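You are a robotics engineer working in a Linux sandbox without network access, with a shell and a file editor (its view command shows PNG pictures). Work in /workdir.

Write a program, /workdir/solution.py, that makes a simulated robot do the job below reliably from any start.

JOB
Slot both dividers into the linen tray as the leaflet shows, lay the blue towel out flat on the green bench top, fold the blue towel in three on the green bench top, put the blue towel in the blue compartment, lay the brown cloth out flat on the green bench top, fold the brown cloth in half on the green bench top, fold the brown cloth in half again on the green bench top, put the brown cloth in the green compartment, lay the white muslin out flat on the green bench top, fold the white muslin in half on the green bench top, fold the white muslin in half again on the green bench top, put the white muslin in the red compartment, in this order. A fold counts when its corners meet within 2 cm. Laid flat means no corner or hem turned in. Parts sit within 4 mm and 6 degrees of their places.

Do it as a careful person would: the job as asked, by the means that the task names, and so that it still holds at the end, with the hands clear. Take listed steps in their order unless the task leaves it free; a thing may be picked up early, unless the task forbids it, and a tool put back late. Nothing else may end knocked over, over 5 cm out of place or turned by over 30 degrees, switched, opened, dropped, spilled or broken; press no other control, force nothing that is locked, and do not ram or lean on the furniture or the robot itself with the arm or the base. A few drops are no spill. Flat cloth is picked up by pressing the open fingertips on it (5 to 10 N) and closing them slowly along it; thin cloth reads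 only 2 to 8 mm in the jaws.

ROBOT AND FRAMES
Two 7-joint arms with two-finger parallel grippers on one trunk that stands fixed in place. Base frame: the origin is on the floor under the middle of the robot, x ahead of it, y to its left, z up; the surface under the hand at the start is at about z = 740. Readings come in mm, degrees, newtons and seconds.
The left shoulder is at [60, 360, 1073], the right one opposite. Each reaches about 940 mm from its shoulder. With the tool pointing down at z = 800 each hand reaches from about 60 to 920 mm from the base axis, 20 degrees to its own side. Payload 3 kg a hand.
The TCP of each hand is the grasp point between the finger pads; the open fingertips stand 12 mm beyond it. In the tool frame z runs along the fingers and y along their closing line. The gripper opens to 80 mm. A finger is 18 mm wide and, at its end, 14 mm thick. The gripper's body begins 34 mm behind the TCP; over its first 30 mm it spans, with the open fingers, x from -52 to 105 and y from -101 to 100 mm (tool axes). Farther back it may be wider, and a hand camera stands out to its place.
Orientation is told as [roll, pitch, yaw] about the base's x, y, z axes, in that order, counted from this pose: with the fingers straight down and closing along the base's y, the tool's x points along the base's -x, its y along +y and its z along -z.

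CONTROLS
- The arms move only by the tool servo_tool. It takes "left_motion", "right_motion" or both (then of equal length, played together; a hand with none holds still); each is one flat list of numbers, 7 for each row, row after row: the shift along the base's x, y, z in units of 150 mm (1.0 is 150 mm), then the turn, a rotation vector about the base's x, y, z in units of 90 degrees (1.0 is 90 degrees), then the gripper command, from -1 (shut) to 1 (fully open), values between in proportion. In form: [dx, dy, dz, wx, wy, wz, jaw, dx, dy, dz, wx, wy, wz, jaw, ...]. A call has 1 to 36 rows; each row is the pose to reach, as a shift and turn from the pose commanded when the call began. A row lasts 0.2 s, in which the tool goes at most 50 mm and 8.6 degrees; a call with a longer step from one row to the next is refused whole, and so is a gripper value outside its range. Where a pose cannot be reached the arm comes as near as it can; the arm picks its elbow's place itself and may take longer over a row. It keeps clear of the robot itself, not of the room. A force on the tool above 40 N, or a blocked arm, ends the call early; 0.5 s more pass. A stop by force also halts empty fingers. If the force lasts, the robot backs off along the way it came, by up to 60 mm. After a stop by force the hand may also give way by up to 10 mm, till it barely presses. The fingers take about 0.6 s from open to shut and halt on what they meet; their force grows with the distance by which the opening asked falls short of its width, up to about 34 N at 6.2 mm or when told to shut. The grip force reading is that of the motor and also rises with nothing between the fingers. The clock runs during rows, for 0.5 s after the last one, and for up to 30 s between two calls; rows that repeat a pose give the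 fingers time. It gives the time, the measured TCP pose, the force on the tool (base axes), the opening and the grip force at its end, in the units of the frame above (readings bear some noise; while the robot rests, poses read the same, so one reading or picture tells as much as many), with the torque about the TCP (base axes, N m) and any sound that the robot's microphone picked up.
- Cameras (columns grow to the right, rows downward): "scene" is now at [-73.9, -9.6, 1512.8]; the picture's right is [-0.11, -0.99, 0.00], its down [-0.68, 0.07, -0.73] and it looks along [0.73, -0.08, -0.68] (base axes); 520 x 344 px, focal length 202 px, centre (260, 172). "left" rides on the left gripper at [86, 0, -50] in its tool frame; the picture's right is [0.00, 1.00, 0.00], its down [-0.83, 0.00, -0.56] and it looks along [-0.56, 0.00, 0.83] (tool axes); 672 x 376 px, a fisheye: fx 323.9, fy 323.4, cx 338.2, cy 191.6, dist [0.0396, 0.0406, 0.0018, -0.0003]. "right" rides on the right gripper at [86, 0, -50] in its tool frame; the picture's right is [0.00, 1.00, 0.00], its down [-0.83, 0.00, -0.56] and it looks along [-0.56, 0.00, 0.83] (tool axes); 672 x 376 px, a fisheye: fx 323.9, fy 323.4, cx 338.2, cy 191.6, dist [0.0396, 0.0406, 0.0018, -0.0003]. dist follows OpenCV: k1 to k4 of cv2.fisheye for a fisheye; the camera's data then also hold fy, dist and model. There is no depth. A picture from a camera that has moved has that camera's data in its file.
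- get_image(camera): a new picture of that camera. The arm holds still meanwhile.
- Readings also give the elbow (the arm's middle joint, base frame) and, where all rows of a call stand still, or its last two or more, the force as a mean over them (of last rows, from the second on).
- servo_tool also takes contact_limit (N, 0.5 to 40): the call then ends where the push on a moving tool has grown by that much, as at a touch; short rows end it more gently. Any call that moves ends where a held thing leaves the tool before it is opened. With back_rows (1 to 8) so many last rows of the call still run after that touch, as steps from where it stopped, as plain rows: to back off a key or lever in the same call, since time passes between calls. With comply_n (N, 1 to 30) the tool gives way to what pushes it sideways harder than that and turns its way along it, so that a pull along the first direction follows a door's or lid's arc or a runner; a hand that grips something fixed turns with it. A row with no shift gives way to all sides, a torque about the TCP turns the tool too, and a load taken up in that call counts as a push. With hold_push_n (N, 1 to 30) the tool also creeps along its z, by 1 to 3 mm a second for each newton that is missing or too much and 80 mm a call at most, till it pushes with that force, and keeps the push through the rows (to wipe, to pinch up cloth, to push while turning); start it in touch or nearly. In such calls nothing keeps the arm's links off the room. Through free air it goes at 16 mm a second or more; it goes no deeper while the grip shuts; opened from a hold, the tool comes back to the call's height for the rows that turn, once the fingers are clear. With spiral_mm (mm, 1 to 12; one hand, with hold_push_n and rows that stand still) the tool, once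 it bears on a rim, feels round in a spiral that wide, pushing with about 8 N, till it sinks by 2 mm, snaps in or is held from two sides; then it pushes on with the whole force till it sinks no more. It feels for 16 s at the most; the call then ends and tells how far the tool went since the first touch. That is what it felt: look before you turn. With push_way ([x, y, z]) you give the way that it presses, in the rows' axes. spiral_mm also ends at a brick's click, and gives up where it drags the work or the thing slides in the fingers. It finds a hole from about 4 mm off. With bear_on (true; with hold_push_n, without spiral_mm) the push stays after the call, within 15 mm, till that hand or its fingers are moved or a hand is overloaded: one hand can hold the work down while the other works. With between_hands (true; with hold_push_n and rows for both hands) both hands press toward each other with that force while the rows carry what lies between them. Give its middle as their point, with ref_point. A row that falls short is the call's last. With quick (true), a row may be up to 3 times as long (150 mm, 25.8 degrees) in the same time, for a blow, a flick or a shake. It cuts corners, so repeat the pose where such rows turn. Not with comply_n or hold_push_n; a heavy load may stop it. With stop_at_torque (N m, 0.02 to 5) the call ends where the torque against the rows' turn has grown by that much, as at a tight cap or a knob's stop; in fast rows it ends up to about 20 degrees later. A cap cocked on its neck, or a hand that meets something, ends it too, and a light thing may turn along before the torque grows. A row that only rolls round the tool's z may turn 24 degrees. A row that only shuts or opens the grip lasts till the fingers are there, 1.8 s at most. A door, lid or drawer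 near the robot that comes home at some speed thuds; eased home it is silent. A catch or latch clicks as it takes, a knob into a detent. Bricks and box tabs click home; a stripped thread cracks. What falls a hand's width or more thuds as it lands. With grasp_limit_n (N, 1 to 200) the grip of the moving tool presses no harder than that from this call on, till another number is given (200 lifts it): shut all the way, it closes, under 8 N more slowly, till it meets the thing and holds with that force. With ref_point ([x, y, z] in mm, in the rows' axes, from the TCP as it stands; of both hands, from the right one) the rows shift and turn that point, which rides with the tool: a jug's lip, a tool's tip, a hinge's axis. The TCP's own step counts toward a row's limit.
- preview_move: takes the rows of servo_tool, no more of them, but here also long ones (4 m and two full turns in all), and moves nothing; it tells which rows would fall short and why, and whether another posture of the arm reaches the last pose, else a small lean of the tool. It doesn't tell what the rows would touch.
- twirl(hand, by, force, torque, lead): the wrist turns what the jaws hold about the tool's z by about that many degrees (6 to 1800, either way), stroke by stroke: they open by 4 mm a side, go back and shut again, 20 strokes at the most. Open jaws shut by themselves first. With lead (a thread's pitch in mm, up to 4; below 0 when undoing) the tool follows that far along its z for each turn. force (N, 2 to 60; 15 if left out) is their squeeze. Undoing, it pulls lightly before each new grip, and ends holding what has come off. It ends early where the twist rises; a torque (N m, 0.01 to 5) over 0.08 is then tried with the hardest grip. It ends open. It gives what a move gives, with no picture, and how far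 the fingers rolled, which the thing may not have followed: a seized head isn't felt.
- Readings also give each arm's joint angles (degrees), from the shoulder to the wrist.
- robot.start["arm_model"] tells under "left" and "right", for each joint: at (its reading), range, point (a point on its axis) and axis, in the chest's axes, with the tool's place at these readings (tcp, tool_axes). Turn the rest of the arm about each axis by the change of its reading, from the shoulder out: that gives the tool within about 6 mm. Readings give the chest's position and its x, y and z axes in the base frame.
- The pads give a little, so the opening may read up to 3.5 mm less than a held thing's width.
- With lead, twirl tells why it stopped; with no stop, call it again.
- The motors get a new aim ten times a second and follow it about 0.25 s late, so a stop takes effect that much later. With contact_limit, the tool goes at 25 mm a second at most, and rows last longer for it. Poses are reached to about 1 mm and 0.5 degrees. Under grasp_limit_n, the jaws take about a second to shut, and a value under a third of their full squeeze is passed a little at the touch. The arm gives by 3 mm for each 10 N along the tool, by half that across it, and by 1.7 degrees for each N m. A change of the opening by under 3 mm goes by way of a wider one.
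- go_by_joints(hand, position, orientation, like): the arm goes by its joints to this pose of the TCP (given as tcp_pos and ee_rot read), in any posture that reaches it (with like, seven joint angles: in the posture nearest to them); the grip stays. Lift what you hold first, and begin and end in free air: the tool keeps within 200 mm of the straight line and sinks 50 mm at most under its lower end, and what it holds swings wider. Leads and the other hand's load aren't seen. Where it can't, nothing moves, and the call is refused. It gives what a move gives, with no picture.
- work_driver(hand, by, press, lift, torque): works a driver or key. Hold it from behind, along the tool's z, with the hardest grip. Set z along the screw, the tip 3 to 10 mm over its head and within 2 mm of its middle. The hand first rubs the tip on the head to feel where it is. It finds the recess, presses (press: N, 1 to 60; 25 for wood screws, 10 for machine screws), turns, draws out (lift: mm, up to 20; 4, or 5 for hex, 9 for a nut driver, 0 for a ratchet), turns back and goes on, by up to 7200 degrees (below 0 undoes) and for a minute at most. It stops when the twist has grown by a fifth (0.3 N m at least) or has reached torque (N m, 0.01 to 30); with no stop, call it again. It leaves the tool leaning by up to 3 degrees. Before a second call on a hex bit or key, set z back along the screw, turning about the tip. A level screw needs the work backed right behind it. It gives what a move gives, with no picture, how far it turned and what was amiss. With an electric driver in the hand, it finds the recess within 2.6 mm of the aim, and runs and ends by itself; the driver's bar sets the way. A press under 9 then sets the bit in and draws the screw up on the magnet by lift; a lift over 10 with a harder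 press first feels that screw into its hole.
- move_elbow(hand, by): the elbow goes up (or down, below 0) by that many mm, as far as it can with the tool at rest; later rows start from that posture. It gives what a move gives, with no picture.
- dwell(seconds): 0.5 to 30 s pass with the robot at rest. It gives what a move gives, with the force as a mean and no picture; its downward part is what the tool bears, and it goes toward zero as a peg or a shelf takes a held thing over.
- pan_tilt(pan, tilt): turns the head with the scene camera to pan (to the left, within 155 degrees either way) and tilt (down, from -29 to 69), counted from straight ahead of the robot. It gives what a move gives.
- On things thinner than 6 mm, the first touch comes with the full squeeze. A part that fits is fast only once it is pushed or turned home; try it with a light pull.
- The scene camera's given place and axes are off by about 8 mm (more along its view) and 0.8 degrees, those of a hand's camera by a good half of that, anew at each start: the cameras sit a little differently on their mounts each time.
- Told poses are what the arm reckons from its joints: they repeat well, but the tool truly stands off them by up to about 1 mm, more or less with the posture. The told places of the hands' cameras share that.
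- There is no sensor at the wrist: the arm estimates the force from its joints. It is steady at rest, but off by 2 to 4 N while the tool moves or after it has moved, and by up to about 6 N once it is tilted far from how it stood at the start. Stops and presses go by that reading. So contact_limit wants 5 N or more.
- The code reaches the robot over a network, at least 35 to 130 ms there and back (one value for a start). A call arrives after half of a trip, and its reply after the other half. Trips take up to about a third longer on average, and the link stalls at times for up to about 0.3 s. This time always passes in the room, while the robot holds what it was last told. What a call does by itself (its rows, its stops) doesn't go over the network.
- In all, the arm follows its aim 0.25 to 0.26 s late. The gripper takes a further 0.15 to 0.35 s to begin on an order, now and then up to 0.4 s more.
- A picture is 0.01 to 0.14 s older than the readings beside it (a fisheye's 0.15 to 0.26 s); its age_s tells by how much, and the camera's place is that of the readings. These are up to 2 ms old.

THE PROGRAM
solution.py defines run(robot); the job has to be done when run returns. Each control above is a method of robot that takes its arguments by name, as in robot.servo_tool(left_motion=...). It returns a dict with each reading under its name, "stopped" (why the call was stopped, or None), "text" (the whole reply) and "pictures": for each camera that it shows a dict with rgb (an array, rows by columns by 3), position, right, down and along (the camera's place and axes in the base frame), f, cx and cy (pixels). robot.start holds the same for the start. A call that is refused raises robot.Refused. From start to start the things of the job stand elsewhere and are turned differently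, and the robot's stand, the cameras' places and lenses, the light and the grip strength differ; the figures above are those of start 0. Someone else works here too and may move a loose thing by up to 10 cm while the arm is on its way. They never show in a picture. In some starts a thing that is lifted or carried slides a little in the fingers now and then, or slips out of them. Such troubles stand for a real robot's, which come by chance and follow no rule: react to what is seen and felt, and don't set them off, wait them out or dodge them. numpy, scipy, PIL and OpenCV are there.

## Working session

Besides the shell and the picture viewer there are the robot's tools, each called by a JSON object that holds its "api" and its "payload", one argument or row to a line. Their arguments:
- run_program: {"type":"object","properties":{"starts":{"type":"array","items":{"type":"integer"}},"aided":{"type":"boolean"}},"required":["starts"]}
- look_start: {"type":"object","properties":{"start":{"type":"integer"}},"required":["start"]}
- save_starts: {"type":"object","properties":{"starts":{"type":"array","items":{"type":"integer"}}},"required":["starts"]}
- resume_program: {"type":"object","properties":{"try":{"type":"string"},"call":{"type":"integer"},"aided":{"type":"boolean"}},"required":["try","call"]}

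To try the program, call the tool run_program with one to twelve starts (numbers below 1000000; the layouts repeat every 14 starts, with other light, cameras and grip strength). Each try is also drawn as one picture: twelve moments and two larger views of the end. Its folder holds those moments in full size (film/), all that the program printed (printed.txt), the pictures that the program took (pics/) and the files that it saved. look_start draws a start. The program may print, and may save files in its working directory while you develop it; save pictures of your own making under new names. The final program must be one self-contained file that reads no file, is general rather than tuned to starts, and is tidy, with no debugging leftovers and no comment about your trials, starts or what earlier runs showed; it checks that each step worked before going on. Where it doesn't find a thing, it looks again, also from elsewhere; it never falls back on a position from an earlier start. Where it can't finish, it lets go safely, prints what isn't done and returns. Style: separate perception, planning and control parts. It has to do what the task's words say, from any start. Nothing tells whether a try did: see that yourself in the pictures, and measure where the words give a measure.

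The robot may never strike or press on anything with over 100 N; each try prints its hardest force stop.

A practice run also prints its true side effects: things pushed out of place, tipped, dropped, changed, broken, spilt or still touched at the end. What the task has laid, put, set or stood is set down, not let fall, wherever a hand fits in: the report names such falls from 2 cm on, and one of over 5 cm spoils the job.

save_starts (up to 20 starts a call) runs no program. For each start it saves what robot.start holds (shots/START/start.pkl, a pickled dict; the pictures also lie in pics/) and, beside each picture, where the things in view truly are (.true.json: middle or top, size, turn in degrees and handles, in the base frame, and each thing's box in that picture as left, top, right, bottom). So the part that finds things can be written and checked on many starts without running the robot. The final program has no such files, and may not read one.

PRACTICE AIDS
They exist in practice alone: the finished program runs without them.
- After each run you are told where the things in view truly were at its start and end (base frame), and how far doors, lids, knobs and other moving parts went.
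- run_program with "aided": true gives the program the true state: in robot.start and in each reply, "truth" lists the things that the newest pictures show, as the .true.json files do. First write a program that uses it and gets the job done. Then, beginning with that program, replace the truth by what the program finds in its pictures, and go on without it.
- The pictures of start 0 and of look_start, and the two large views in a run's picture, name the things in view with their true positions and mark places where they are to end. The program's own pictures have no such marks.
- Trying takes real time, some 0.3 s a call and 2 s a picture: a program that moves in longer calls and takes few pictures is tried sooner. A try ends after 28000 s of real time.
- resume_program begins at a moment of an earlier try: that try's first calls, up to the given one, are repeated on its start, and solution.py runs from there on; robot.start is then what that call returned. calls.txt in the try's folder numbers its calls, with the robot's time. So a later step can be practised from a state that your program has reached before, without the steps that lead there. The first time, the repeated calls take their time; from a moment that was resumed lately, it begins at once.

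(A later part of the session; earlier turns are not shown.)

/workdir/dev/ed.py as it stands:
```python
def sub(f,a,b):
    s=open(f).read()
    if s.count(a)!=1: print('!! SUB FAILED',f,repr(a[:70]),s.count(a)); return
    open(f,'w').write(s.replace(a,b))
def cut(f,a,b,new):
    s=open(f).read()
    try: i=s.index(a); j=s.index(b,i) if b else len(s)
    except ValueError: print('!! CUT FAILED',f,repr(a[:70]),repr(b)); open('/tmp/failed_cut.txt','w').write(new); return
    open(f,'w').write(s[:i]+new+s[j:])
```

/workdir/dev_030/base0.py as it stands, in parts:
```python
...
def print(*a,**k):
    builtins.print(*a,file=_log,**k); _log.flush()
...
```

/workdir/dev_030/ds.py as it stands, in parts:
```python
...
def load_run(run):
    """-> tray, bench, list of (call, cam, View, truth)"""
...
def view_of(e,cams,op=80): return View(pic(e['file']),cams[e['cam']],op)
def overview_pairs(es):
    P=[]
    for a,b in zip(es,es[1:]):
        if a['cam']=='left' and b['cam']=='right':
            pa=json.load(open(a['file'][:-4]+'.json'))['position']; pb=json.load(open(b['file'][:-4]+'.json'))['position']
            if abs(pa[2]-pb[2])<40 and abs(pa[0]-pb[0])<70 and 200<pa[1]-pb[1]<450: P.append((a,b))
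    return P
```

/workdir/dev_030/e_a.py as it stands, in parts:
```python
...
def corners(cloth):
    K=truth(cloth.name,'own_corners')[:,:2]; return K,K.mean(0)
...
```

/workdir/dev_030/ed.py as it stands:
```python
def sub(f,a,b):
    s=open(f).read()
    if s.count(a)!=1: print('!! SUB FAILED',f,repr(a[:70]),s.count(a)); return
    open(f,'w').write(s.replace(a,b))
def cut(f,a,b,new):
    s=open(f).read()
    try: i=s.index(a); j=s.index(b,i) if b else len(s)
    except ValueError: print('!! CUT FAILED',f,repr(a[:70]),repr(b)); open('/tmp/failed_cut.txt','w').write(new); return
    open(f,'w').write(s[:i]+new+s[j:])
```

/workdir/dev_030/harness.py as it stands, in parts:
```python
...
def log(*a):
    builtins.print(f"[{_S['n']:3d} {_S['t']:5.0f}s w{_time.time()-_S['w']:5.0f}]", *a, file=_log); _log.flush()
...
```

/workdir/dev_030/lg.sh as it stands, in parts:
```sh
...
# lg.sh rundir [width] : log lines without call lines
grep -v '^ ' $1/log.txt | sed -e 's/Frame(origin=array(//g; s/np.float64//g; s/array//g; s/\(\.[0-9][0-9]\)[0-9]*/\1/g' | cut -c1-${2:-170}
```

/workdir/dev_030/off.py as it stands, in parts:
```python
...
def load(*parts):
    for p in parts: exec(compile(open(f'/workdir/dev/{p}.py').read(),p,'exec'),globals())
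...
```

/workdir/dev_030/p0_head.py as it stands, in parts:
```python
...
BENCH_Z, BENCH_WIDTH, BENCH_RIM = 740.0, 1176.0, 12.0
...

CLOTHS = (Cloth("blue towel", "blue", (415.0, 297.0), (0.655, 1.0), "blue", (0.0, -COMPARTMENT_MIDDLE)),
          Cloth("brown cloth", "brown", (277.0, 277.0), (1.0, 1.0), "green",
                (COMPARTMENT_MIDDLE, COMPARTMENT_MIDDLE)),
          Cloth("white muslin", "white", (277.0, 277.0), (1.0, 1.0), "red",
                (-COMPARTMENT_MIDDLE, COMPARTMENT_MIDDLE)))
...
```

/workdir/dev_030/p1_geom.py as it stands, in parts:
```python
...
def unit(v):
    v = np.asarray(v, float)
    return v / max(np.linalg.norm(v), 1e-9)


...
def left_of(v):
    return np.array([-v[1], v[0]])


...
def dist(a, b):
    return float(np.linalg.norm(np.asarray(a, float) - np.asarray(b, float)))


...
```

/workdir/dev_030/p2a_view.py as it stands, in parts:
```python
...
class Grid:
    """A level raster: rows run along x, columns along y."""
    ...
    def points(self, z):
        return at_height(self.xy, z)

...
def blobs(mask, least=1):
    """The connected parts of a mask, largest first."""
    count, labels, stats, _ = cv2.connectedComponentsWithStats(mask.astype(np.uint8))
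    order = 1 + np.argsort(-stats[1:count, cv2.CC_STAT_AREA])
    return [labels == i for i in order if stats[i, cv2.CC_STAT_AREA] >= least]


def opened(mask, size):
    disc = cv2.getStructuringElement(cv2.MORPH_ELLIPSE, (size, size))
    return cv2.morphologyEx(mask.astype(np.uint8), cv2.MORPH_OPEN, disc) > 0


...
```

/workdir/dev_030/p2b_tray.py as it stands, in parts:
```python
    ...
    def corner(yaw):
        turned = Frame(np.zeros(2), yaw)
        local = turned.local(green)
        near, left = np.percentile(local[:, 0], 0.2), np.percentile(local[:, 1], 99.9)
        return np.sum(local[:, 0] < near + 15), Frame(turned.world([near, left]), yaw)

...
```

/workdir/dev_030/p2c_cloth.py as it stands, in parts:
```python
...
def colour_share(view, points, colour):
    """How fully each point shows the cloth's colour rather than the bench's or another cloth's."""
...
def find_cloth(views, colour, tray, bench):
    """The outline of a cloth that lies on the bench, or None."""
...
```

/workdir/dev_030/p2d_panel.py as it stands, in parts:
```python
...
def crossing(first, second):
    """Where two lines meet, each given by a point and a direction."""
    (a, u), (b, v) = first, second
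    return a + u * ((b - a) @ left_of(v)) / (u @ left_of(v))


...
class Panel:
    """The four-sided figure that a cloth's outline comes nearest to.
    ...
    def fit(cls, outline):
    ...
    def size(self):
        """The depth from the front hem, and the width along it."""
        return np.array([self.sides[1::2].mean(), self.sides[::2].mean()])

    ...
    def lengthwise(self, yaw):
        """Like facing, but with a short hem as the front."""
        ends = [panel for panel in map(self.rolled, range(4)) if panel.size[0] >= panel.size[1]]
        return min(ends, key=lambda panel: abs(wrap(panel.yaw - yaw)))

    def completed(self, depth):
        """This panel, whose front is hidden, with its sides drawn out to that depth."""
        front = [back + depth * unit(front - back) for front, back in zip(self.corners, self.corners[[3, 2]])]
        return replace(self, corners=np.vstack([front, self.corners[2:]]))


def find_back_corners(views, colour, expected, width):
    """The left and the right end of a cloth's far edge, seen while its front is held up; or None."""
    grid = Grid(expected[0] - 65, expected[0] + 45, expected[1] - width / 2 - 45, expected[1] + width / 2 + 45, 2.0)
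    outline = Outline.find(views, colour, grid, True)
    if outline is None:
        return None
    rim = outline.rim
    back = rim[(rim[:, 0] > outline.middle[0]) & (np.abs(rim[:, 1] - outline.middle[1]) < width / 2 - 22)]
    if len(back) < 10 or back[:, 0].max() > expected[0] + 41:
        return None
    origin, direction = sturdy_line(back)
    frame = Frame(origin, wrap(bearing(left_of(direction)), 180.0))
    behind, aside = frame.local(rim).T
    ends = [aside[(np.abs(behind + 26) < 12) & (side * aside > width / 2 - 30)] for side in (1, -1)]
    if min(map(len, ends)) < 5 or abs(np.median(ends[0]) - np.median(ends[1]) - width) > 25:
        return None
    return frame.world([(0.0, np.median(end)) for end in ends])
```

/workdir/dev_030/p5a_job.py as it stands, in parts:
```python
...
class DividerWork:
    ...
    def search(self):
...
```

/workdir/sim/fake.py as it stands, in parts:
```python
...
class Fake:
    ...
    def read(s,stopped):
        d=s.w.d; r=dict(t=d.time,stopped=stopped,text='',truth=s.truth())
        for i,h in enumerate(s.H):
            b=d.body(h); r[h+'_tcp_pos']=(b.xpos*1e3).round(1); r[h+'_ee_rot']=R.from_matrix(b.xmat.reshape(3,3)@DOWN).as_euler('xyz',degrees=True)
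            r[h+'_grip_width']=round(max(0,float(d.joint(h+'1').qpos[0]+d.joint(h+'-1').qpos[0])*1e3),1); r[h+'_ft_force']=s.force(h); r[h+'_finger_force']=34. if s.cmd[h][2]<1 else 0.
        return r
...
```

```bash
cd /workdir; for r in 012_start2 012_start3 015_start1; do echo == $r; ls runs/$r | tr '\n' ' '; grep -v '^   \.' runs/$r/log.txt | grep -A7 -B2 "left the tool" | sed -E 's/ +/ /g; s/array//g; s/np.float64//; s/(\.[0-9])[0-9]+/\1/g' | cut -c1-170; done; grep -A3 -E "^\[.*\] fine" runs/030_start{1,2,3}/log.txt | grep -c . ; for s in 1 2 3; do grep -A4 -E "^\[.*\] fine" runs/030_start$s/log.txt | grep -E "^   \. .* (9|10|11|12|8|7) r" | cut -c1-120; done
```

```text
== 012_start2
cal.pkl calls.txt film film.png log.txt pics printed.txt solution.py truth.txt [ 39 40s w 96] tray Frame(origin=([ 756.3, -576.7]), yaw=(-0.0)) {'centre': [756.0, -575.0, 760.0], 'yaw': -90.0, 'tilt': 0}
[ 41 42s w 101] fine Frame(origin=([ 786.8, -338.1]), yaw=(1.2)) {'centre': [787.0, -335.0, 761.0], 'yaw': -88.0, 'tilt': 0}
[ 45 51s w 116] SETBACK stopped in row 8 (right hand): the held thing left the tool; the commanded pose is now the measured one
[ 49 56s w 124] rough Frame(origin=([ 782. , -343.5]), yaw=(2.0))
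[ 51 58s w 129] tray Frame(origin=([ 757., -576.]), yaw=(0.0)) {'centre': [756.0, -575.0, 760.0], 'yaw': -90.0, 'tilt': 0}
[ 53 60s w 134] fine None {'centre': [783.0, -338.0, 761.0], 'yaw': -88.0, 'tilt': 0}
[ 53 60s w 134] SETBACK the long divider is no longer where it was
[ 54 61s w 136] GIVEUP the long divider is no longer where it was
[ 56 64s w 142] rough Frame(origin=([ 915.5, -187.5]), yaw=(66.0))
[ 58 66s w 146] tray Frame(origin=([ 756.4, -576.7]), yaw=(0.0)) {'centre': [756.0, -575.0, 760.0], 'yaw': -90.0, 'tilt': 0}
== 012_start3
cal.pkl calls.txt film film.png log.txt pics printed.txt solution.py truth.txt [ 18 20s w 51] tray Frame(origin=([ 758.5, -573.7]), yaw=(0.0)) {'centre': [756.0, -575.0, 760.0], 'yaw': -90.0, 'tilt': 0}
[ 20 22s w 55] fine Frame(origin=([ 762.9, -333.4]), yaw=(2.9)) {'centre': [763.0, -334.0, 761.0], 'yaw': -87.0, 'tilt': 0}
[ 24 32s w 69] SETBACK stopped in row 8 (right hand): the held thing left the tool; the commanded pose is now the measured one
[ 28 36s w 78] rough Frame(origin=([ 740., -345.]), yaw=(4.0))
[ 30 39s w 83] tray Frame(origin=([ 757.5, -574.4]), yaw=(0.0)) {'centre': [756.0, -575.0, 760.0], 'yaw': -90.0, 'tilt': 0}
[ 32 41s w 87] fine Frame(origin=([ 749. , -342.2]), yaw=(4.4)) {'centre': [749.0, -342.0, 761.0], 'yaw': -86.0, 'tilt': 0}
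[ 38 54s w 112] sunk [ 0.2 -0.1 0.7]
[ 43 61s w 124] tray Frame(origin=([ 757.6, -574. ]), yaw=(0.1)) {'centre': [756.0, -575.0, 760.0], 'yaw': -90.0, 'tilt': 0}
[ 43 61s w 124] SEATED {'centre': [757.0, -574.0, 767.0], 'yaw': -90.0, 'tilt': 0}
[ 46 66s w 133] rough Frame(origin=([ 890.5, -213. ]), yaw=(-64.0))
== 015_start1
cal.pkl calls.txt film film.png log.txt pics printed.txt solution.py truth.txt [ 58 124s w 357] tray Frame(origin=([ 774.7, -475.3]), yaw=(-0.8)) {'centre': [775.0, -477.0, 760.0], 'yaw': -91.0, 'tilt': 0}
[ 60 126s w 362] fine Frame(origin=([ 792.9, -243.2]), yaw=(-2.8)) {'centre': [794.0, -245.0, 761.0], 'yaw': -93.0, 'tilt': 0}
[ 64 136s w 379] SETBACK stopped in row 8 (right hand): the held thing left the tool; the commanded pose is now the measured one
[ 69 143s w 390] tray Frame(origin=([ 774.9, -476. ]), yaw=(-0.7)) {'centre': [775.0, -477.0, 760.0], 'yaw': -91.0, 'tilt': 0}
[ 71 146s w 397] rough Frame(origin=([ 786.5, -234. ]), yaw=(-2.0))
[ 73 148s w 401] tray Frame(origin=([ 774.7, -475.1]), yaw=(-0.8)) {'centre': [775.0, -477.0, 760.0], 'yaw': -91.0, 'tilt': 0}
[ 75 150s w 405] fine Frame(origin=([ 782.9, -233.1]), yaw=(-0.9)) {'centre': [784.0, -234.0, 761.0], 'yaw': -91.0, 'tilt': 0}
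[ 80 163s w 439] entered [-0.5 0.1 -0.4]
[ 81 165s w 442] sunk [ 3.2 -0.5 20. ]
[ 82 182s w 486] spiral [ 3.6 0. 19.8]
29
```

```bash
cd /workdir; python3 - <<'EOF'
import re,glob,numpy as np
for s in range(12):
    L=open(f'runs/030_start{s}/log.txt').read().split('\n')
    for i,l in enumerate(L):
        m=re.search(r"shove \[(.*?)\] (-?\d+) \{'left': array\(\[(.*?)\]\), 'right': array\(\[(.*?)\]\)",l)
        if m:
            a,b=[np.array([float(x) for x in m.group(k).split(',')]) for k in (3,4)]
            nxt=[x for x in L[i+1:i+9]]
            bad=[re.sub(r'.*(STOP|SETBACK)','',x)[:70] for x in nxt if 'STOP' in x or 'SETBACK' in x]
            look=[re.sub(r' +',' ',re.search(r'LOOK (.*?) gaps',x).group(1)) for x in nxt if 'LOOK' in x]
            print(s,m.group(2),a.round(),b.round(),round(np.linalg.norm(a-b)),bad[:1],look[:1])
EOF
```

```text
0 90 [764.  15.] [ 594. -155.] 240 [] ['blue area 0.90 [733.5 -44.3] yaw -6.6 [308. 373.8 248.5 416.9]']
1 -91 [616.  52.] [723. -54.] 150 [' stopped in row 19 (right hand): the arm was blocked (hand on the othe'] []
1 84 [792.  93.] [631. -85.] 240 [] ['blue area 0.76 [734.1 2.3] yaw -9.4 [328.5 297.1 311.6 290.2]']
1 92 [796.  70.] [644. -76.] 210 [] ['blue area 0.91 [733.6 7.8] yaw -2.5 [398. 300.7 357.1 297.5]']
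1 87 [786.  55.] [662. -75.] 180 [] ['blue area 0.93 [740. -3.7] yaw -5.6 [301.5 389. 264.2 417.1]']
3 90 [759.  -8.] [ 632. -136.] 180 [] ['blue area 0.92 [738.4 -37.3] yaw -5.9 [295.5 388.1 270.5 412. ]']
4 -91 [621. -30.] [ 727. -136.] 150 [' the left hand fell short'] ['white area 0.75 [706.6 -84.6] yaw 7.9 [174.5 269.3 249.8 282.2]']
4 -91 [621. -30.] [ 728. -135.] 150 [] ['white area 0.76 [717.6 -57.7] yaw 2.9 [272. 255.3 277.3 173.3]']
9 89 [768.  60.] [663. -47.] 150 [' stopped in row 19 (right hand): the arm was blocked (forearm on the o'] ['blue area 0.97 [742. 1.9] yaw -4.5 [289.3 415.4 293.2 405.7]']
10 -87 [609. -11.] [ 733. -141.] 180 [] ['brown area 0.96 [719. -68.6] yaw 1.6 [270.4 275.4 268.7 275.6]']
11 -88 [644. -25.] [ 748. -133.] 150 [' the left hand fell short'] ['white area 0.76 [707.5 -81.6] yaw 5.2 [176.9 265.9 250.6 283.9]']
11 -88 [644. -26.] [ 748. -134.] 150 [' the left hand fell short'] ['white area 0.76 [708.6 -81.9] yaw 5.3 [177.6 268. 250.7 284.4]']
11 -90 [628. -26.] [ 734. -132.] 150 [' the left hand fell short'] ['white area 0.76 [713.8 -80.8] yaw 7.7 [179.3 262.4 252.3 287.9]']
11 -90 [629. -26.] [ 735. -132.] 150 [' the left hand fell short'] ['white area 0.76 [713.2 -81.2] yaw 7.7 [178.3 262.6 251.7 286.8]']
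```

```bash
cd /workdir; cat > dev/t_flat.py <<'EOF'
__name__='x'
exec(open('/workdir/dev/t_seg.py').read()); load('p2d_panel')
import re
R=[]
for run in sys.argv[1:]:
    run='runs/'+run; tray,bench,cams,es=load_run(run); txt=open(run+'/log.txt').read()
    L={int(m.group(1)):m.group(2) for m in re.finditer(r'^\[ *(\d+) [^\]]*\] LOOK (\w+) area (0\.9[2-9]|1\.)',txt,re.M)}
    for a,b in overview_pairs(es):
        if b['call'] not in L: continue
        c=[c for c in CLOTHS if c.colour==L[b['call']]][0]; o=find_cloth([view_of(e,cams) for e in (a,b)],c.colour,tray,bench); p=Panel.fit(o)
        T=b['truth'][c.name]; K=np.array(T['own_corners']); d=np.linalg.norm(p.corners[:,None]-K[None,:,:2],axis=2); j=d.argmin(1)
        lack=c.size-p.lengthwise(0).size
        print(run[-7:],b['call'],c.colour[:2],'%.2f'%(o.area/np.prod(c.size)),'T',T['lies_open'],'lack',lack.round().astype(int),'wav',round(p.waviness),' '.join('%2d/%2d/%-2d'%(g,d[k,j[k]],K[j[k],2]-741) for k,g in enumerate(p.gaps)))
EOF
python3 dev/t_flat.py 030_start{0..11} | awk 'NR<70'
```

```text
_start0 124 bl 1.00 T 0.98 lack [ 2 -1] wav 3  4/ 5/0   7/ 5/0   4/ 4/0   1/ 1/0 
_start0 142 bl 0.95 T 0.95 lack [ 9 10] wav 19  5/ 6/0   6/ 2/0   1/22/0   7/ 7/0 
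_start0 150 bl 0.97 T 0.97 lack [8 3] wav 6  4/ 5/0   6/ 2/0   0/ 5/0   6/ 7/0 
_start0 270 br 0.93 T 0.94 lack [ 6 11] wav 11  7/ 4/0  17/16/21  5/ 2/10 16/19/0 
_start0 293 br 0.96 T 0.96 lack [4 4] wav 11  8/ 4/0  17/22/6   4/ 4/10 14/17/0 
_start1 234 bl 0.93 T 0.92 lack [28  0] wav 11  9/30/15  7/ 8/2  17/35/0   5/ 9/0 
_start1 248 bl 0.98 T 0.97 lack [2 4] wav 14 21/36/18  6/ 6/3   3/11/0   6/ 9/7 
_start1 256 bl 0.99 T 0.98 lack [1 3] wav 5  8/ 7/15  6/ 6/3   3/11/0   6/ 8/7 
_start1 264 bl 0.93 T 0.93 lack [12 14] wav 20 13/12/7   7/ 3/13  0/22/0  11/24/0 
_start1 272 bl 0.93 T 0.94 lack [13 10] wav 15 12/ 9/7   6/ 2/12  0/12/0  13/26/0 
_start2 169 wh 0.99 T 1.0 lack [0 4] wav 6  1/ 2/2   5/ 4/0   2/ 0/0   9/10/0 
_start2 177 wh 0.99 T 0.99 lack [1 4] wav 5  5/ 5/3   3/ 4/1   3/ 1/0   8/ 9/0 
_start3 112 bl 0.95 T 0.97 lack [ 4 11] wav 7  3/ 2/1   8/ 6/0   5/ 3/0   1/ 3/0 
_start3 120 bl 0.92 T 0.94 lack [15 14] wav 14  6/ 4/0   5/ 4/1   0/14/0   5/ 3/0 
_start3 130 bl 0.95 T 0.97 lack [10  8] wav 8  2/ 3/0   7/ 4/1   7/ 5/0   5/ 5/0 
_start3 138 bl 0.95 T 0.96 lack [13  6] wav 8  6/ 7/0   5/ 5/1   2/ 4/0   7/ 7/0 
_start4 92 br 0.92 T 0.94 lack [ 7 14] wav 16  5/ 4/0   5/ 3/0  20/17/2  14/20/0 
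_start4 114 br 0.97 T 0.98 lack [4 5] wav 7  7/ 5/0   5/ 0/0   9/ 7/8  13/ 9/0 
_start4 122 br 0.93 T 0.97 lack [ 5 15] wav 6  4/ 6/0   4/14/-1  9/ 6/9  11/ 8/0 
_start4 265 wh 0.99 T 0.99 lack [0 3] wav 4  4/ 3/0   7/ 4/0   0/ 1/0   5/ 3/0 
_start4 273 wh 0.99 T 1.0 lack [1 4] wav 4  6/ 4/0   2/ 4/0   0/ 2/0   3/ 2/0 
_start5 237 wh 0.92 T 0.9 lack [ 0 20] wav 11 10/10/9  11/ 8/0   5/31/0  14/16/0 
_start5 273 wh 0.99 T 0.98 lack [-1  1] wav 7 10/10/9  12/ 8/0  10/ 8/2   7/14/15
_start5 281 wh 0.98 T 0.97 lack [-1  3] wav 8  9/11/9   8/ 4/0   8/ 7/2  12/20/16
_start6 108 bl 0.93 T 0.96 lack [20  4] wav 16  5/21/-40 21/20/0   3/ 3/3   2/ 3/1 
_start6 130 bl 0.92 T 0.97 lack [28  4] wav 4  4/15/-2  5/19/-6  6/ 6/2   3/ 3/4 
_start6 138 bl 0.97 T 0.97 lack [7 4] wav 3  5/ 1/0   6/ 0/0   6/ 7/2   3/ 4/2 
_start6 146 bl 0.98 T 0.98 lack [8 2] wav 3  7/ 3/0   3/ 2/0   5/ 3/2   5/ 7/9 
_start6 282 bl 0.93 T 0.96 lack [29  2] wav 4  4/12/0   4/19/-2  6/ 2/0   5/ 5/3 
_start6 290 bl 0.97 T 0.97 lack [12  2] wav 2  5/ 2/0   4/ 0/1   6/ 0/0   6/ 6/3 
_start6 298 bl 0.96 T 0.96 lack [17  1] wav 6 10/ 7/0   2/ 5/1   8/ 3/0   7/11/10
_start8 155 wh 0.95 T 0.94 lack [ 2 14] wav 3  4/ 3/0   2/ 1/0   3/ 5/0   4/ 4/0 
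_start8 178 wh 0.92 T 0.91 lack [ 1 23] wav 7  4/ 1/1   5/ 1/0   2/27/0   0/ 7/0 
_start9 123 bl 0.98 T 0.98 lack [3 4] wav 4  6/ 1/0   7/ 3/1   9/13/0   1/ 2/0 
_start9 131 bl 0.97 T 0.97 lack [4 6] wav 6  1/ 1/0   8/ 3/0   6/ 4/1  10/17/0 
_start9 139 bl 0.98 T 0.98 lack [1 6] wav 3  4/ 0/0   5/ 1/0   4/ 1/1  12/17/0 
_start9 265 bl 0.93 T 0.98 lack [26  1] wav 11  4/17/-3  4/21/-20  3/ 3/0  17/18/6 
_start9 273 bl 0.99 T 0.99 lack [5 1] wav 9  4/ 3/0   4/ 3/0   4/ 5/0  17/19/7 
start10 91 br 0.97 T 0.98 lack [2 8] wav 5  6/ 5/3   5/ 2/0   1/ 4/0   4/ 2/0 
start10 99 br 0.94 T 0.98 lack [ 8 11] wav 4  2/ 1/3   3/11/0   1/ 3/0   5/ 2/0 
start10 268 br 0.93 T 0.94 lack [ 6 11] wav 16  5/ 0/2   6/ 4/0   6/ 1/0  21/24/0 
start10 290 br 0.96 T 0.97 lack [3 4] wav 19  7/ 5/0   7/ 5/0   5/ 0/0  26/52/0 
start10 298 br 0.96 T 0.97 lack [3 5] wav 18  6/ 5/0   6/ 5/0   5/ 1/0  26/54/0 
start10 306 br 0.96 T 0.97 lack [4 4] wav 19  7/ 5/0   7/ 5/0   5/ 0/0  26/53/0 
start10 314 br 0.96 T 0.96 lack [1 7] wav 19  8/ 5/0   5/ 3/0  26/50/0   8/ 6/1 
```

```bash
cd /workdir; grep -B4 -E "SETBACK the (long|short|fingers)" runs/030_start*/log.txt | grep -E "SETBACK|fine|rough|sunk" | sed -E 's/runs\///; s/\/log.txt//; s/ +/ /g; s/array//g; s/np.float64//; s/(\.[0-9])[0-9]+/\1/g' | cut -c1-150 | head -20
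cd dev; cat > /tmp/e1.py <<'EOF'
from ed import *
sub('p0_head.py','(0.655, 1.0)','(0.675, 1.0)')
cut('p2d_panel.py','def find_back_corners(',None,'''def find_back_corner(view, colour, expected, side):
    """A point of a cloth's far edge and one of its side, near the left (1) or right (-1) far corner.

    They are seen while the cloth's front is held up. None if they are not near the expected corner.
    """
    grid = Grid(expected[0] - 70, expected[0] + 50, expected[1] - 100, expected[1] + 100, 1.5)
    share, shown, _ = colour_share(view, grid.points(BENCH_Z + 1), colour)
    parts = blobs(opened((share > 0.45) & shown, 3), 800)
    if not parts:
        return None
    ahead, outward = np.moveaxis((grid.xy - expected) * [1.0, side], -1, 0)
    ends, widths = np.where(parts[0], ahead, -99).max(axis=0), np.where(parts[0], outward, -199).max(axis=1)
    inset = np.percentile(widths, 80) - outward[0]
    columns = (inset > 22) & (inset < 78)
    end = np.median(ends[columns]) if columns.any() else 99.0
    rows = (ahead[:, 0] > end - 45) & (ahead[:, 0] < end - 12)
    if abs(end) > 44 or abs(np.median(widths[rows])) > 45:
        return None
    return (expected + [end, side * outward[0, columns].mean()],
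            expected + [ahead[rows, 0].mean(), side * np.median(widths[rows])])


def find_back_corners(views, colour, expected):
    """The left and the right end of a cloth's far edge, each from its own view; or None."""
    left, right = (find_back_corner(view, colour, corner, side) for view, corner, side in zip(views, expected, (1, -1)))
    if left is None or right is None:
        return None
    edge = left[0], unit(left[0] - right[0])
    corners = np.array([crossing(edge, (point, left_of(edge[1]))) for _, point in (left, right)])
    return corners if abs(dist(*corners) - dist(*expected)) < 30 else None
''')
sub('p2d_panel.py','''    def completed(self''','''    def lacks(self, size):
        """By how much each side falls short of a whole cloth's."""
        return np.tile(size if self.size[1] > self.size[0] else size[::-1], 2) - self.sides

    def front_doubt(self, size):
        """How many mm of the cloth may be turned in along the front hem."""
        hem = unit(self.corners[1] - self.corners[0])
        skew = min(abs(unit(back - front) @ hem) for front, back in zip(self.corners, self.corners[[3, 2]]))
        return max(self.lacks(size)[1::2].max() + 60 * skew, 1.1 * self.gaps[:2].max())

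    def completed(self''')
EOF
python3 /tmp/e1.py; cat > t_back.py <<'EOF'
__name__='x'
exec(open('/workdir/dev/t_seg.py').read()); load('p2d_panel')
import re
for run in sys.argv[1:]:
    tray,bench,cams,es=load_run('/workdir/runs/'+run)
    txt=open(f'/workdir/runs/{run}/log.txt').read()
    for m in re.finditer(r'^\[ *(\d+) [^\]]*\] (LOOK (\w+).*?yaw \S+ \[(.*?)\]|back \[ *([-\d.]+) +([-\d.]+) *\])',txt,re.M):
        if m.group(3): col=m.group(3); w=float(m.group(4).split()[2]); continue
        call=int(m.group(1)); ex=np.array([float(m.group(5)),float(m.group(6))])
        E=[e for e in es if e['call'] in (call-1,call)]; c=[c for c in CLOTHS if c.colour==col][0]
        B=find_back_corners([view_of(e,cams,3) for e in E],col,ex+[[0,w/2],[0,-w/2]])
        K=np.array(E[0]['truth'][c.name]['own_corners']); K=K[K[:,2]<775][:,:2]
        print(run,call,col,None if B is None else [(b-K[np.argmin(np.linalg.norm(K-b,axis=1))]).round().tolist() for b in B], None if B is None else (B.mean(0)-ex).round())
EOF
python3 t_back.py 030_start{0,2,3,4,5,6,9,10}
```

```text
030_start0-[ 26 40s w 69] sunk [ 3.2 0.1 19.7]
030_start0:[ 28 44s w 77] SETBACK the long divider did not find its slots
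030_start8-[ 44 75s w 118] sunk [ 2. -5.5 28.8]
030_start8:[ 46 81s w 129] SETBACK the short divider did not find its slots
030_start9-[ 26 41s w 67] sunk [ 2.8 1. 14.3]
030_start9:[ 28 46s w 74] SETBACK the long divider did not find its slotsTraceback (most recent call last):
  File "/tmp/e1.py", line 1, in <module>
    from ed import *
ModuleNotFoundError: No module named 'ed'
Traceback (most recent call last):
  File "/workdir/dev/t_back.py", line 11, in <module>
    B=find_back_corners([view_of(e,cams,3) for e in E],col,ex+[[0,w/2],[0,-w/2]])
TypeError: find_back_corners() missing 1 required positional argument: 'width'
```

```bash
cd /workdir/dev; PYTHONPATH=. python3 /tmp/e1.py; python3 t_back.py 030_start{0,2,3,4,5,6,9,10}
```

```text
030_start0 161 blue [[-1.0, 3.0], [2.0, 0.0]] [ 2. 25.]
030_start0 187 blue [[2.0, 1.0], [2.0, -1.0]] [-7. -1.]
030_start2 188 white [[4.0, 8.0], [-1.0, -3.0]] [-4. 14.]
030_start2 230 white [[4.0, 15.0], [4.0, -126.0]] [-2. 12.]
030_start3 150 blue [[-12.0, 1.0], [3.0, 1.0]] [ 3. 18.]
030_start3 176 blue [[-9.0, 3.0], [3.0, -1.0]] [-3.  2.]
030_start4 133 brown [[17.0, 0.0], [-1.0, -4.0]] [1. 2.]
030_start4 166 brown None None
030_start4 284 white [[14.0, -2.0], [-3.0, -2.0]] [3. 3.]
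030_start4 318 white [[25.0, 121.0], [-14.0, -2.0]] [  1. -17.]
030_start5 293 white [[24.0, -0.0], [0.0, -3.0]] [-0. 13.]
030_start6 157 blue [[19.0, -2.0], [-1.0, 4.0]] [ 9. -2.]
030_start6 310 blue [[24.0, -2.0], [10.0, 3.0]] [23. 15.]
030_start9 151 blue [[13.0, 5.0], [-3.0, 2.0]] [-5.  8.]
030_start10 110 brown [[2.0, 4.0], [-5.0, -0.0]] [-3. 10.]
```

```bash
cd /workdir/dev; cat > /tmp/t.py <<'EOF'
__name__='x'
exec(open('/workdir/dev/t_seg.py').read()); load('p2d_panel')
for run,call,name in (('030_start4',284,'white muslin'),('030_start5',293,'white muslin'),('030_start3',176,'blue towel'),('030_start0',187,'blue towel'),('030_start6',157,'blue towel')):
    tray,bench,cams,es=load_run('/workdir/runs/'+run)
    for e in es:
        if e['call'] in (call-1,call):
            j=json.load(open(e['file'][:-4]+'.json')); print(run,e['cam'],np.round(j['position']),np.round(j['along'],2),j.get('age_s'),cams[e['cam']].mount.round(1),np.array(e['truth'][name]['own_corners']).astype(int).tolist())
EOF
python3 /tmp/t.py; grep -E "^   \. +(28[0-2]) " ../runs/030_start4/log.txt | sed -E 's/ +/ /g'; grep -E "^ *(28[0-4]) " ../runs/030_start4/calls.txt | cut -c1-100
```

```text
030_start4 left [592. 172. 866.] [-0.06 -0.56 -0.82] 0.181 [ -1.1   1.2 -14.4  -0.1   0.5   0.4   0.8  -0.4] [[588, -175, 818], [588, 99, 822], [720, 102, 741], [721, -173, 741]]
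030_start4 right [ 591. -240.  865.] [-0.06  0.56 -0.83] 0.164 [ 4.5  1.8 -5.9 -0.2 -0.4 -0.1 -0.   0. ] [[588, -175, 818], [588, 99, 822], [720, 102, 741], [721, -173, 741]]
030_start5 left [591. 173. 866.] [-0.06 -0.56 -0.83] 0.216 [ 3.2 -0.7 -2.8 -0.4  0.2  0.8  0.2 -0.2] [[718, -166, 742], [701, 99, 757], [588, 96, 823], [590, -172, 822]]
030_start5 right [ 593. -240.  866.] [-0.06  0.56 -0.83] 0.192 [ 2.9 -2.8  0.3 -0.2 -0.1 -0.1 -0.  -0. ] [[718, -166, 742], [701, 99, 757], [588, 96, 823], [590, -172, 822]]
030_start3 left [589. 184. 866.] [-0.06 -0.56 -0.83] 0.201 [ 4.   0.7  6.1 -0.  -0.1 -0.2 -0.3  0. ] [[574, 114, 749], [580, -177, 745], [719, -177, 741], [720, 108, 741]]
030_start3 right [ 592. -250.  866.] [-0.05  0.56 -0.83] 0.228 [ 2.4 -4.9 -7.  -0.5 -0.3  0.2  0.  -0. ] [[574, 114, 749], [580, -177, 745], [719, -177, 741], [720, 108, 741]]
030_start0 left [594. 184. 866.] [-0.05 -0.56 -0.83] 0.194 [-1.3  0.8  0.1 -0.4  0.4 -0.1  0.3 -0. ] [[578, 100, 743], [554, -194, 744], [719, -179, 741], [719, 112, 741]]
030_start0 right [ 595. -253.  865.] [-0.06  0.56 -0.83] 0.195 [ 4.9  4.  -1.1 -0.2 -0.3  0.   0.   0. ] [[578, 100, 743], [554, -194, 744], [719, -179, 741], [719, 112, 741]]
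030_start6 left [603. 179. 866.] [ 0.2  -0.56 -0.8 ] 0.223 [ 1.1  1.6  7.4  0.2  0.   0.1  0.  -0.2] [[859, -184, 743], [850, 107, 750], [612, 107, 828], [615, -189, 825]]
030_start6 right [ 605. -256.  866.] [ 0.21  0.56 -0.8 ] 0.208 [ 1.6 -1.5 -0.3  0.2 -0.2  0.3  0.  -0. ] [[859, -184, 743], [850, 107, 750], [612, 107, 827], [616, -189, 825]]
 . 281 468.7 6 l[454.2 85. 744.9][ 64. -0. -90.] F[ 1. -1. -0.] w1.8 g15 r[ 454.7 -154.4 744.7][-64. 0. 90.] F[-3. 3. -2.] w1.8 g43 
 . 282 471.9 13 l[587.8 85.3 815.7][ -4. -0. -90.] F[ 0. 0. -1.] w1.8 g16 r[ 588.4 -154.3 814.9][ 4. 0. 90.] F[-2. 2. 1.] w1.8 g43 
280 467.0 s get_image
281 468.7 s servo_tool
282 471.9 s servo_tool
283 471.9 s get_image
284 472.0 s get_image
```

```bash
cd /workdir/dev; sed -n 54,88p p2b_tray.py; grep -h "survey" ../runs/030_start*/log.txt | sed -E 's/.*\)\) //; s/array//g; s/ +/ /g; s/(\.[0-9][0-9])[0-9]+/\1/' | cut -c1-130
```

```text
    return max(map(corner, np.arange(-20, 20.1, 0.5)), key=lambda c: c[0])[1]


def match_bench(view, bench, search):
    local, normals = along_edges([((0, 0), (0, -1100)), ((550, 0), (0, 0))], 12.0)
    near = np.linalg.norm(bench.world(local) - view.position[:2], axis=1) < 550
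    return [EdgeMatch(view, bench, BENCH_Z, local[near], normals[near], "bench", "wood", search)]


def calibrate(views, cameras, tray, bench):
    """Fit the cameras' mounts, the tray and the bench to the edges in many views.

    The mounts are written into `cameras`. Also gives the median error in pixels.
    """
    mount_spread = np.tile(Camera.MOUNT_SPREAD, len(cameras))

    def unpack(p):
        for camera, mount in zip(cameras, np.split(p[6:], len(cameras))):
            camera.mount = mount
        return Frame(p[0:2], p[2]), Frame(p[3:5], p[5])

    def errors(p):
        tray, bench = unpack(p)
        return np.concatenate([m.errors(tray) for m in on_tray]
                              + [m.errors(bench) for m in on_bench] + [0.3 * p[6:] / mount_spread])

    p = np.concatenate([tray.origin, [tray.yaw], bench.origin, [bench.yaw]]
                       + [camera.mount for camera in cameras])
    for search in (20.0, 8.0, 3.0):
        tray, bench = unpack(p)
        on_tray = [m for view in views for m in match_tray(view, tray, search)]
        on_bench = [m for view in views for m in match_bench(view, bench, search)]
        p = robust_fit(errors, p, search / 8)
    return (*unpack(p), float(np.median(np.abs(errors(p)))))

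0.17 [([-1.3, 0.8, 0.1, -0.4, 0.4, -0.1, 0.3, -0. ]), ([ 4.9, 4. , -1.1, -0.2, -0.3, 0. , 0. , 0. ])]
0.12 [([-1. , -4.2, -1.4, -0.4, -0.3, -0.4, 0.3, -0.1]), ([ 5.8, -2.6, -3. , -0.6, 0.2, 0.3, 0. , -0. ])]
0.12 [([-0. , -1.2, -2.7, -1. , -0. , -0.2, 0.2, 0.1]), ([-2.5, -3.2, -0.3, -0.6, -0.4, 0.2, 0. , -0.1])]
0.16 [([ 5.3, 0.1, -9.9, -0.4, 0.3, -0.6, 0.4, -0.1]), ([ 2. , 5.1, -4.7, -0.6, 0.2, -0.2, 0. , -0.1])]
0.19 [([ -4.7, -3.2, -11.1, 0.3, -0. , -0. , -0. , -0.2]), ([ 2.8, 1.2, 7.5, -0.1, 0.5, -0.4, -0.2, -0. ])]
0.12 [([ 4. , 0.7, 6.1, -0. , -0.1, -0.2, -0.3, 0. ]), ([ 2.4, -4.9, -7. , -0.5, -0.3, 0.2, 0. , -0. ])]
0.14 [([ -1.1, 1.2, -14.4, -0.1, 0.5, 0.4, 0.8, -0.4]), ([ 4.5, 1.8, -5.9, -0.2, -0.4, -0.1, -0. , 0. ])]
0.11 [([ 3.2, -0.7, -2.8, -0.4, 0.2, 0.8, 0.2, -0.2]), ([ 2.9, -2.8, 0.3, -0.2, -0.1, -0.1, -0. , -0. ])]
0.15 [([ 1.1, 1.6, 7.4, 0.2, 0. , 0.1, 0. , -0.2]), ([ 1.6, -1.5, -0.3, 0.2, -0.2, 0.3, 0. , -0. ])]
0.11 [([-2.4, -1.4, -1.8, 0.3, -0.3, 0.1, 0. , -0.4]), ([-2.3, 3.4, -2.4, 0.1, -0.1, 0.2, 0. , -0.1])]
0.16 [([ 0.7, -5.1, -1.4, 0.3, -0.2, -0.2, -0.1, -0.2]), ([-3.6, -3.4, 4.2, -0.5, -0.2, -0.2, 0.2, -0.1])]
0.13 [([ 1.2, 3. , -2.2, -0.1, -0.2, 0. , 0.3, 0.1]), ([ 0.6, -4.9, -7.3, -0.3, 0.2, -0.4, 0.2, -0. ])]
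```

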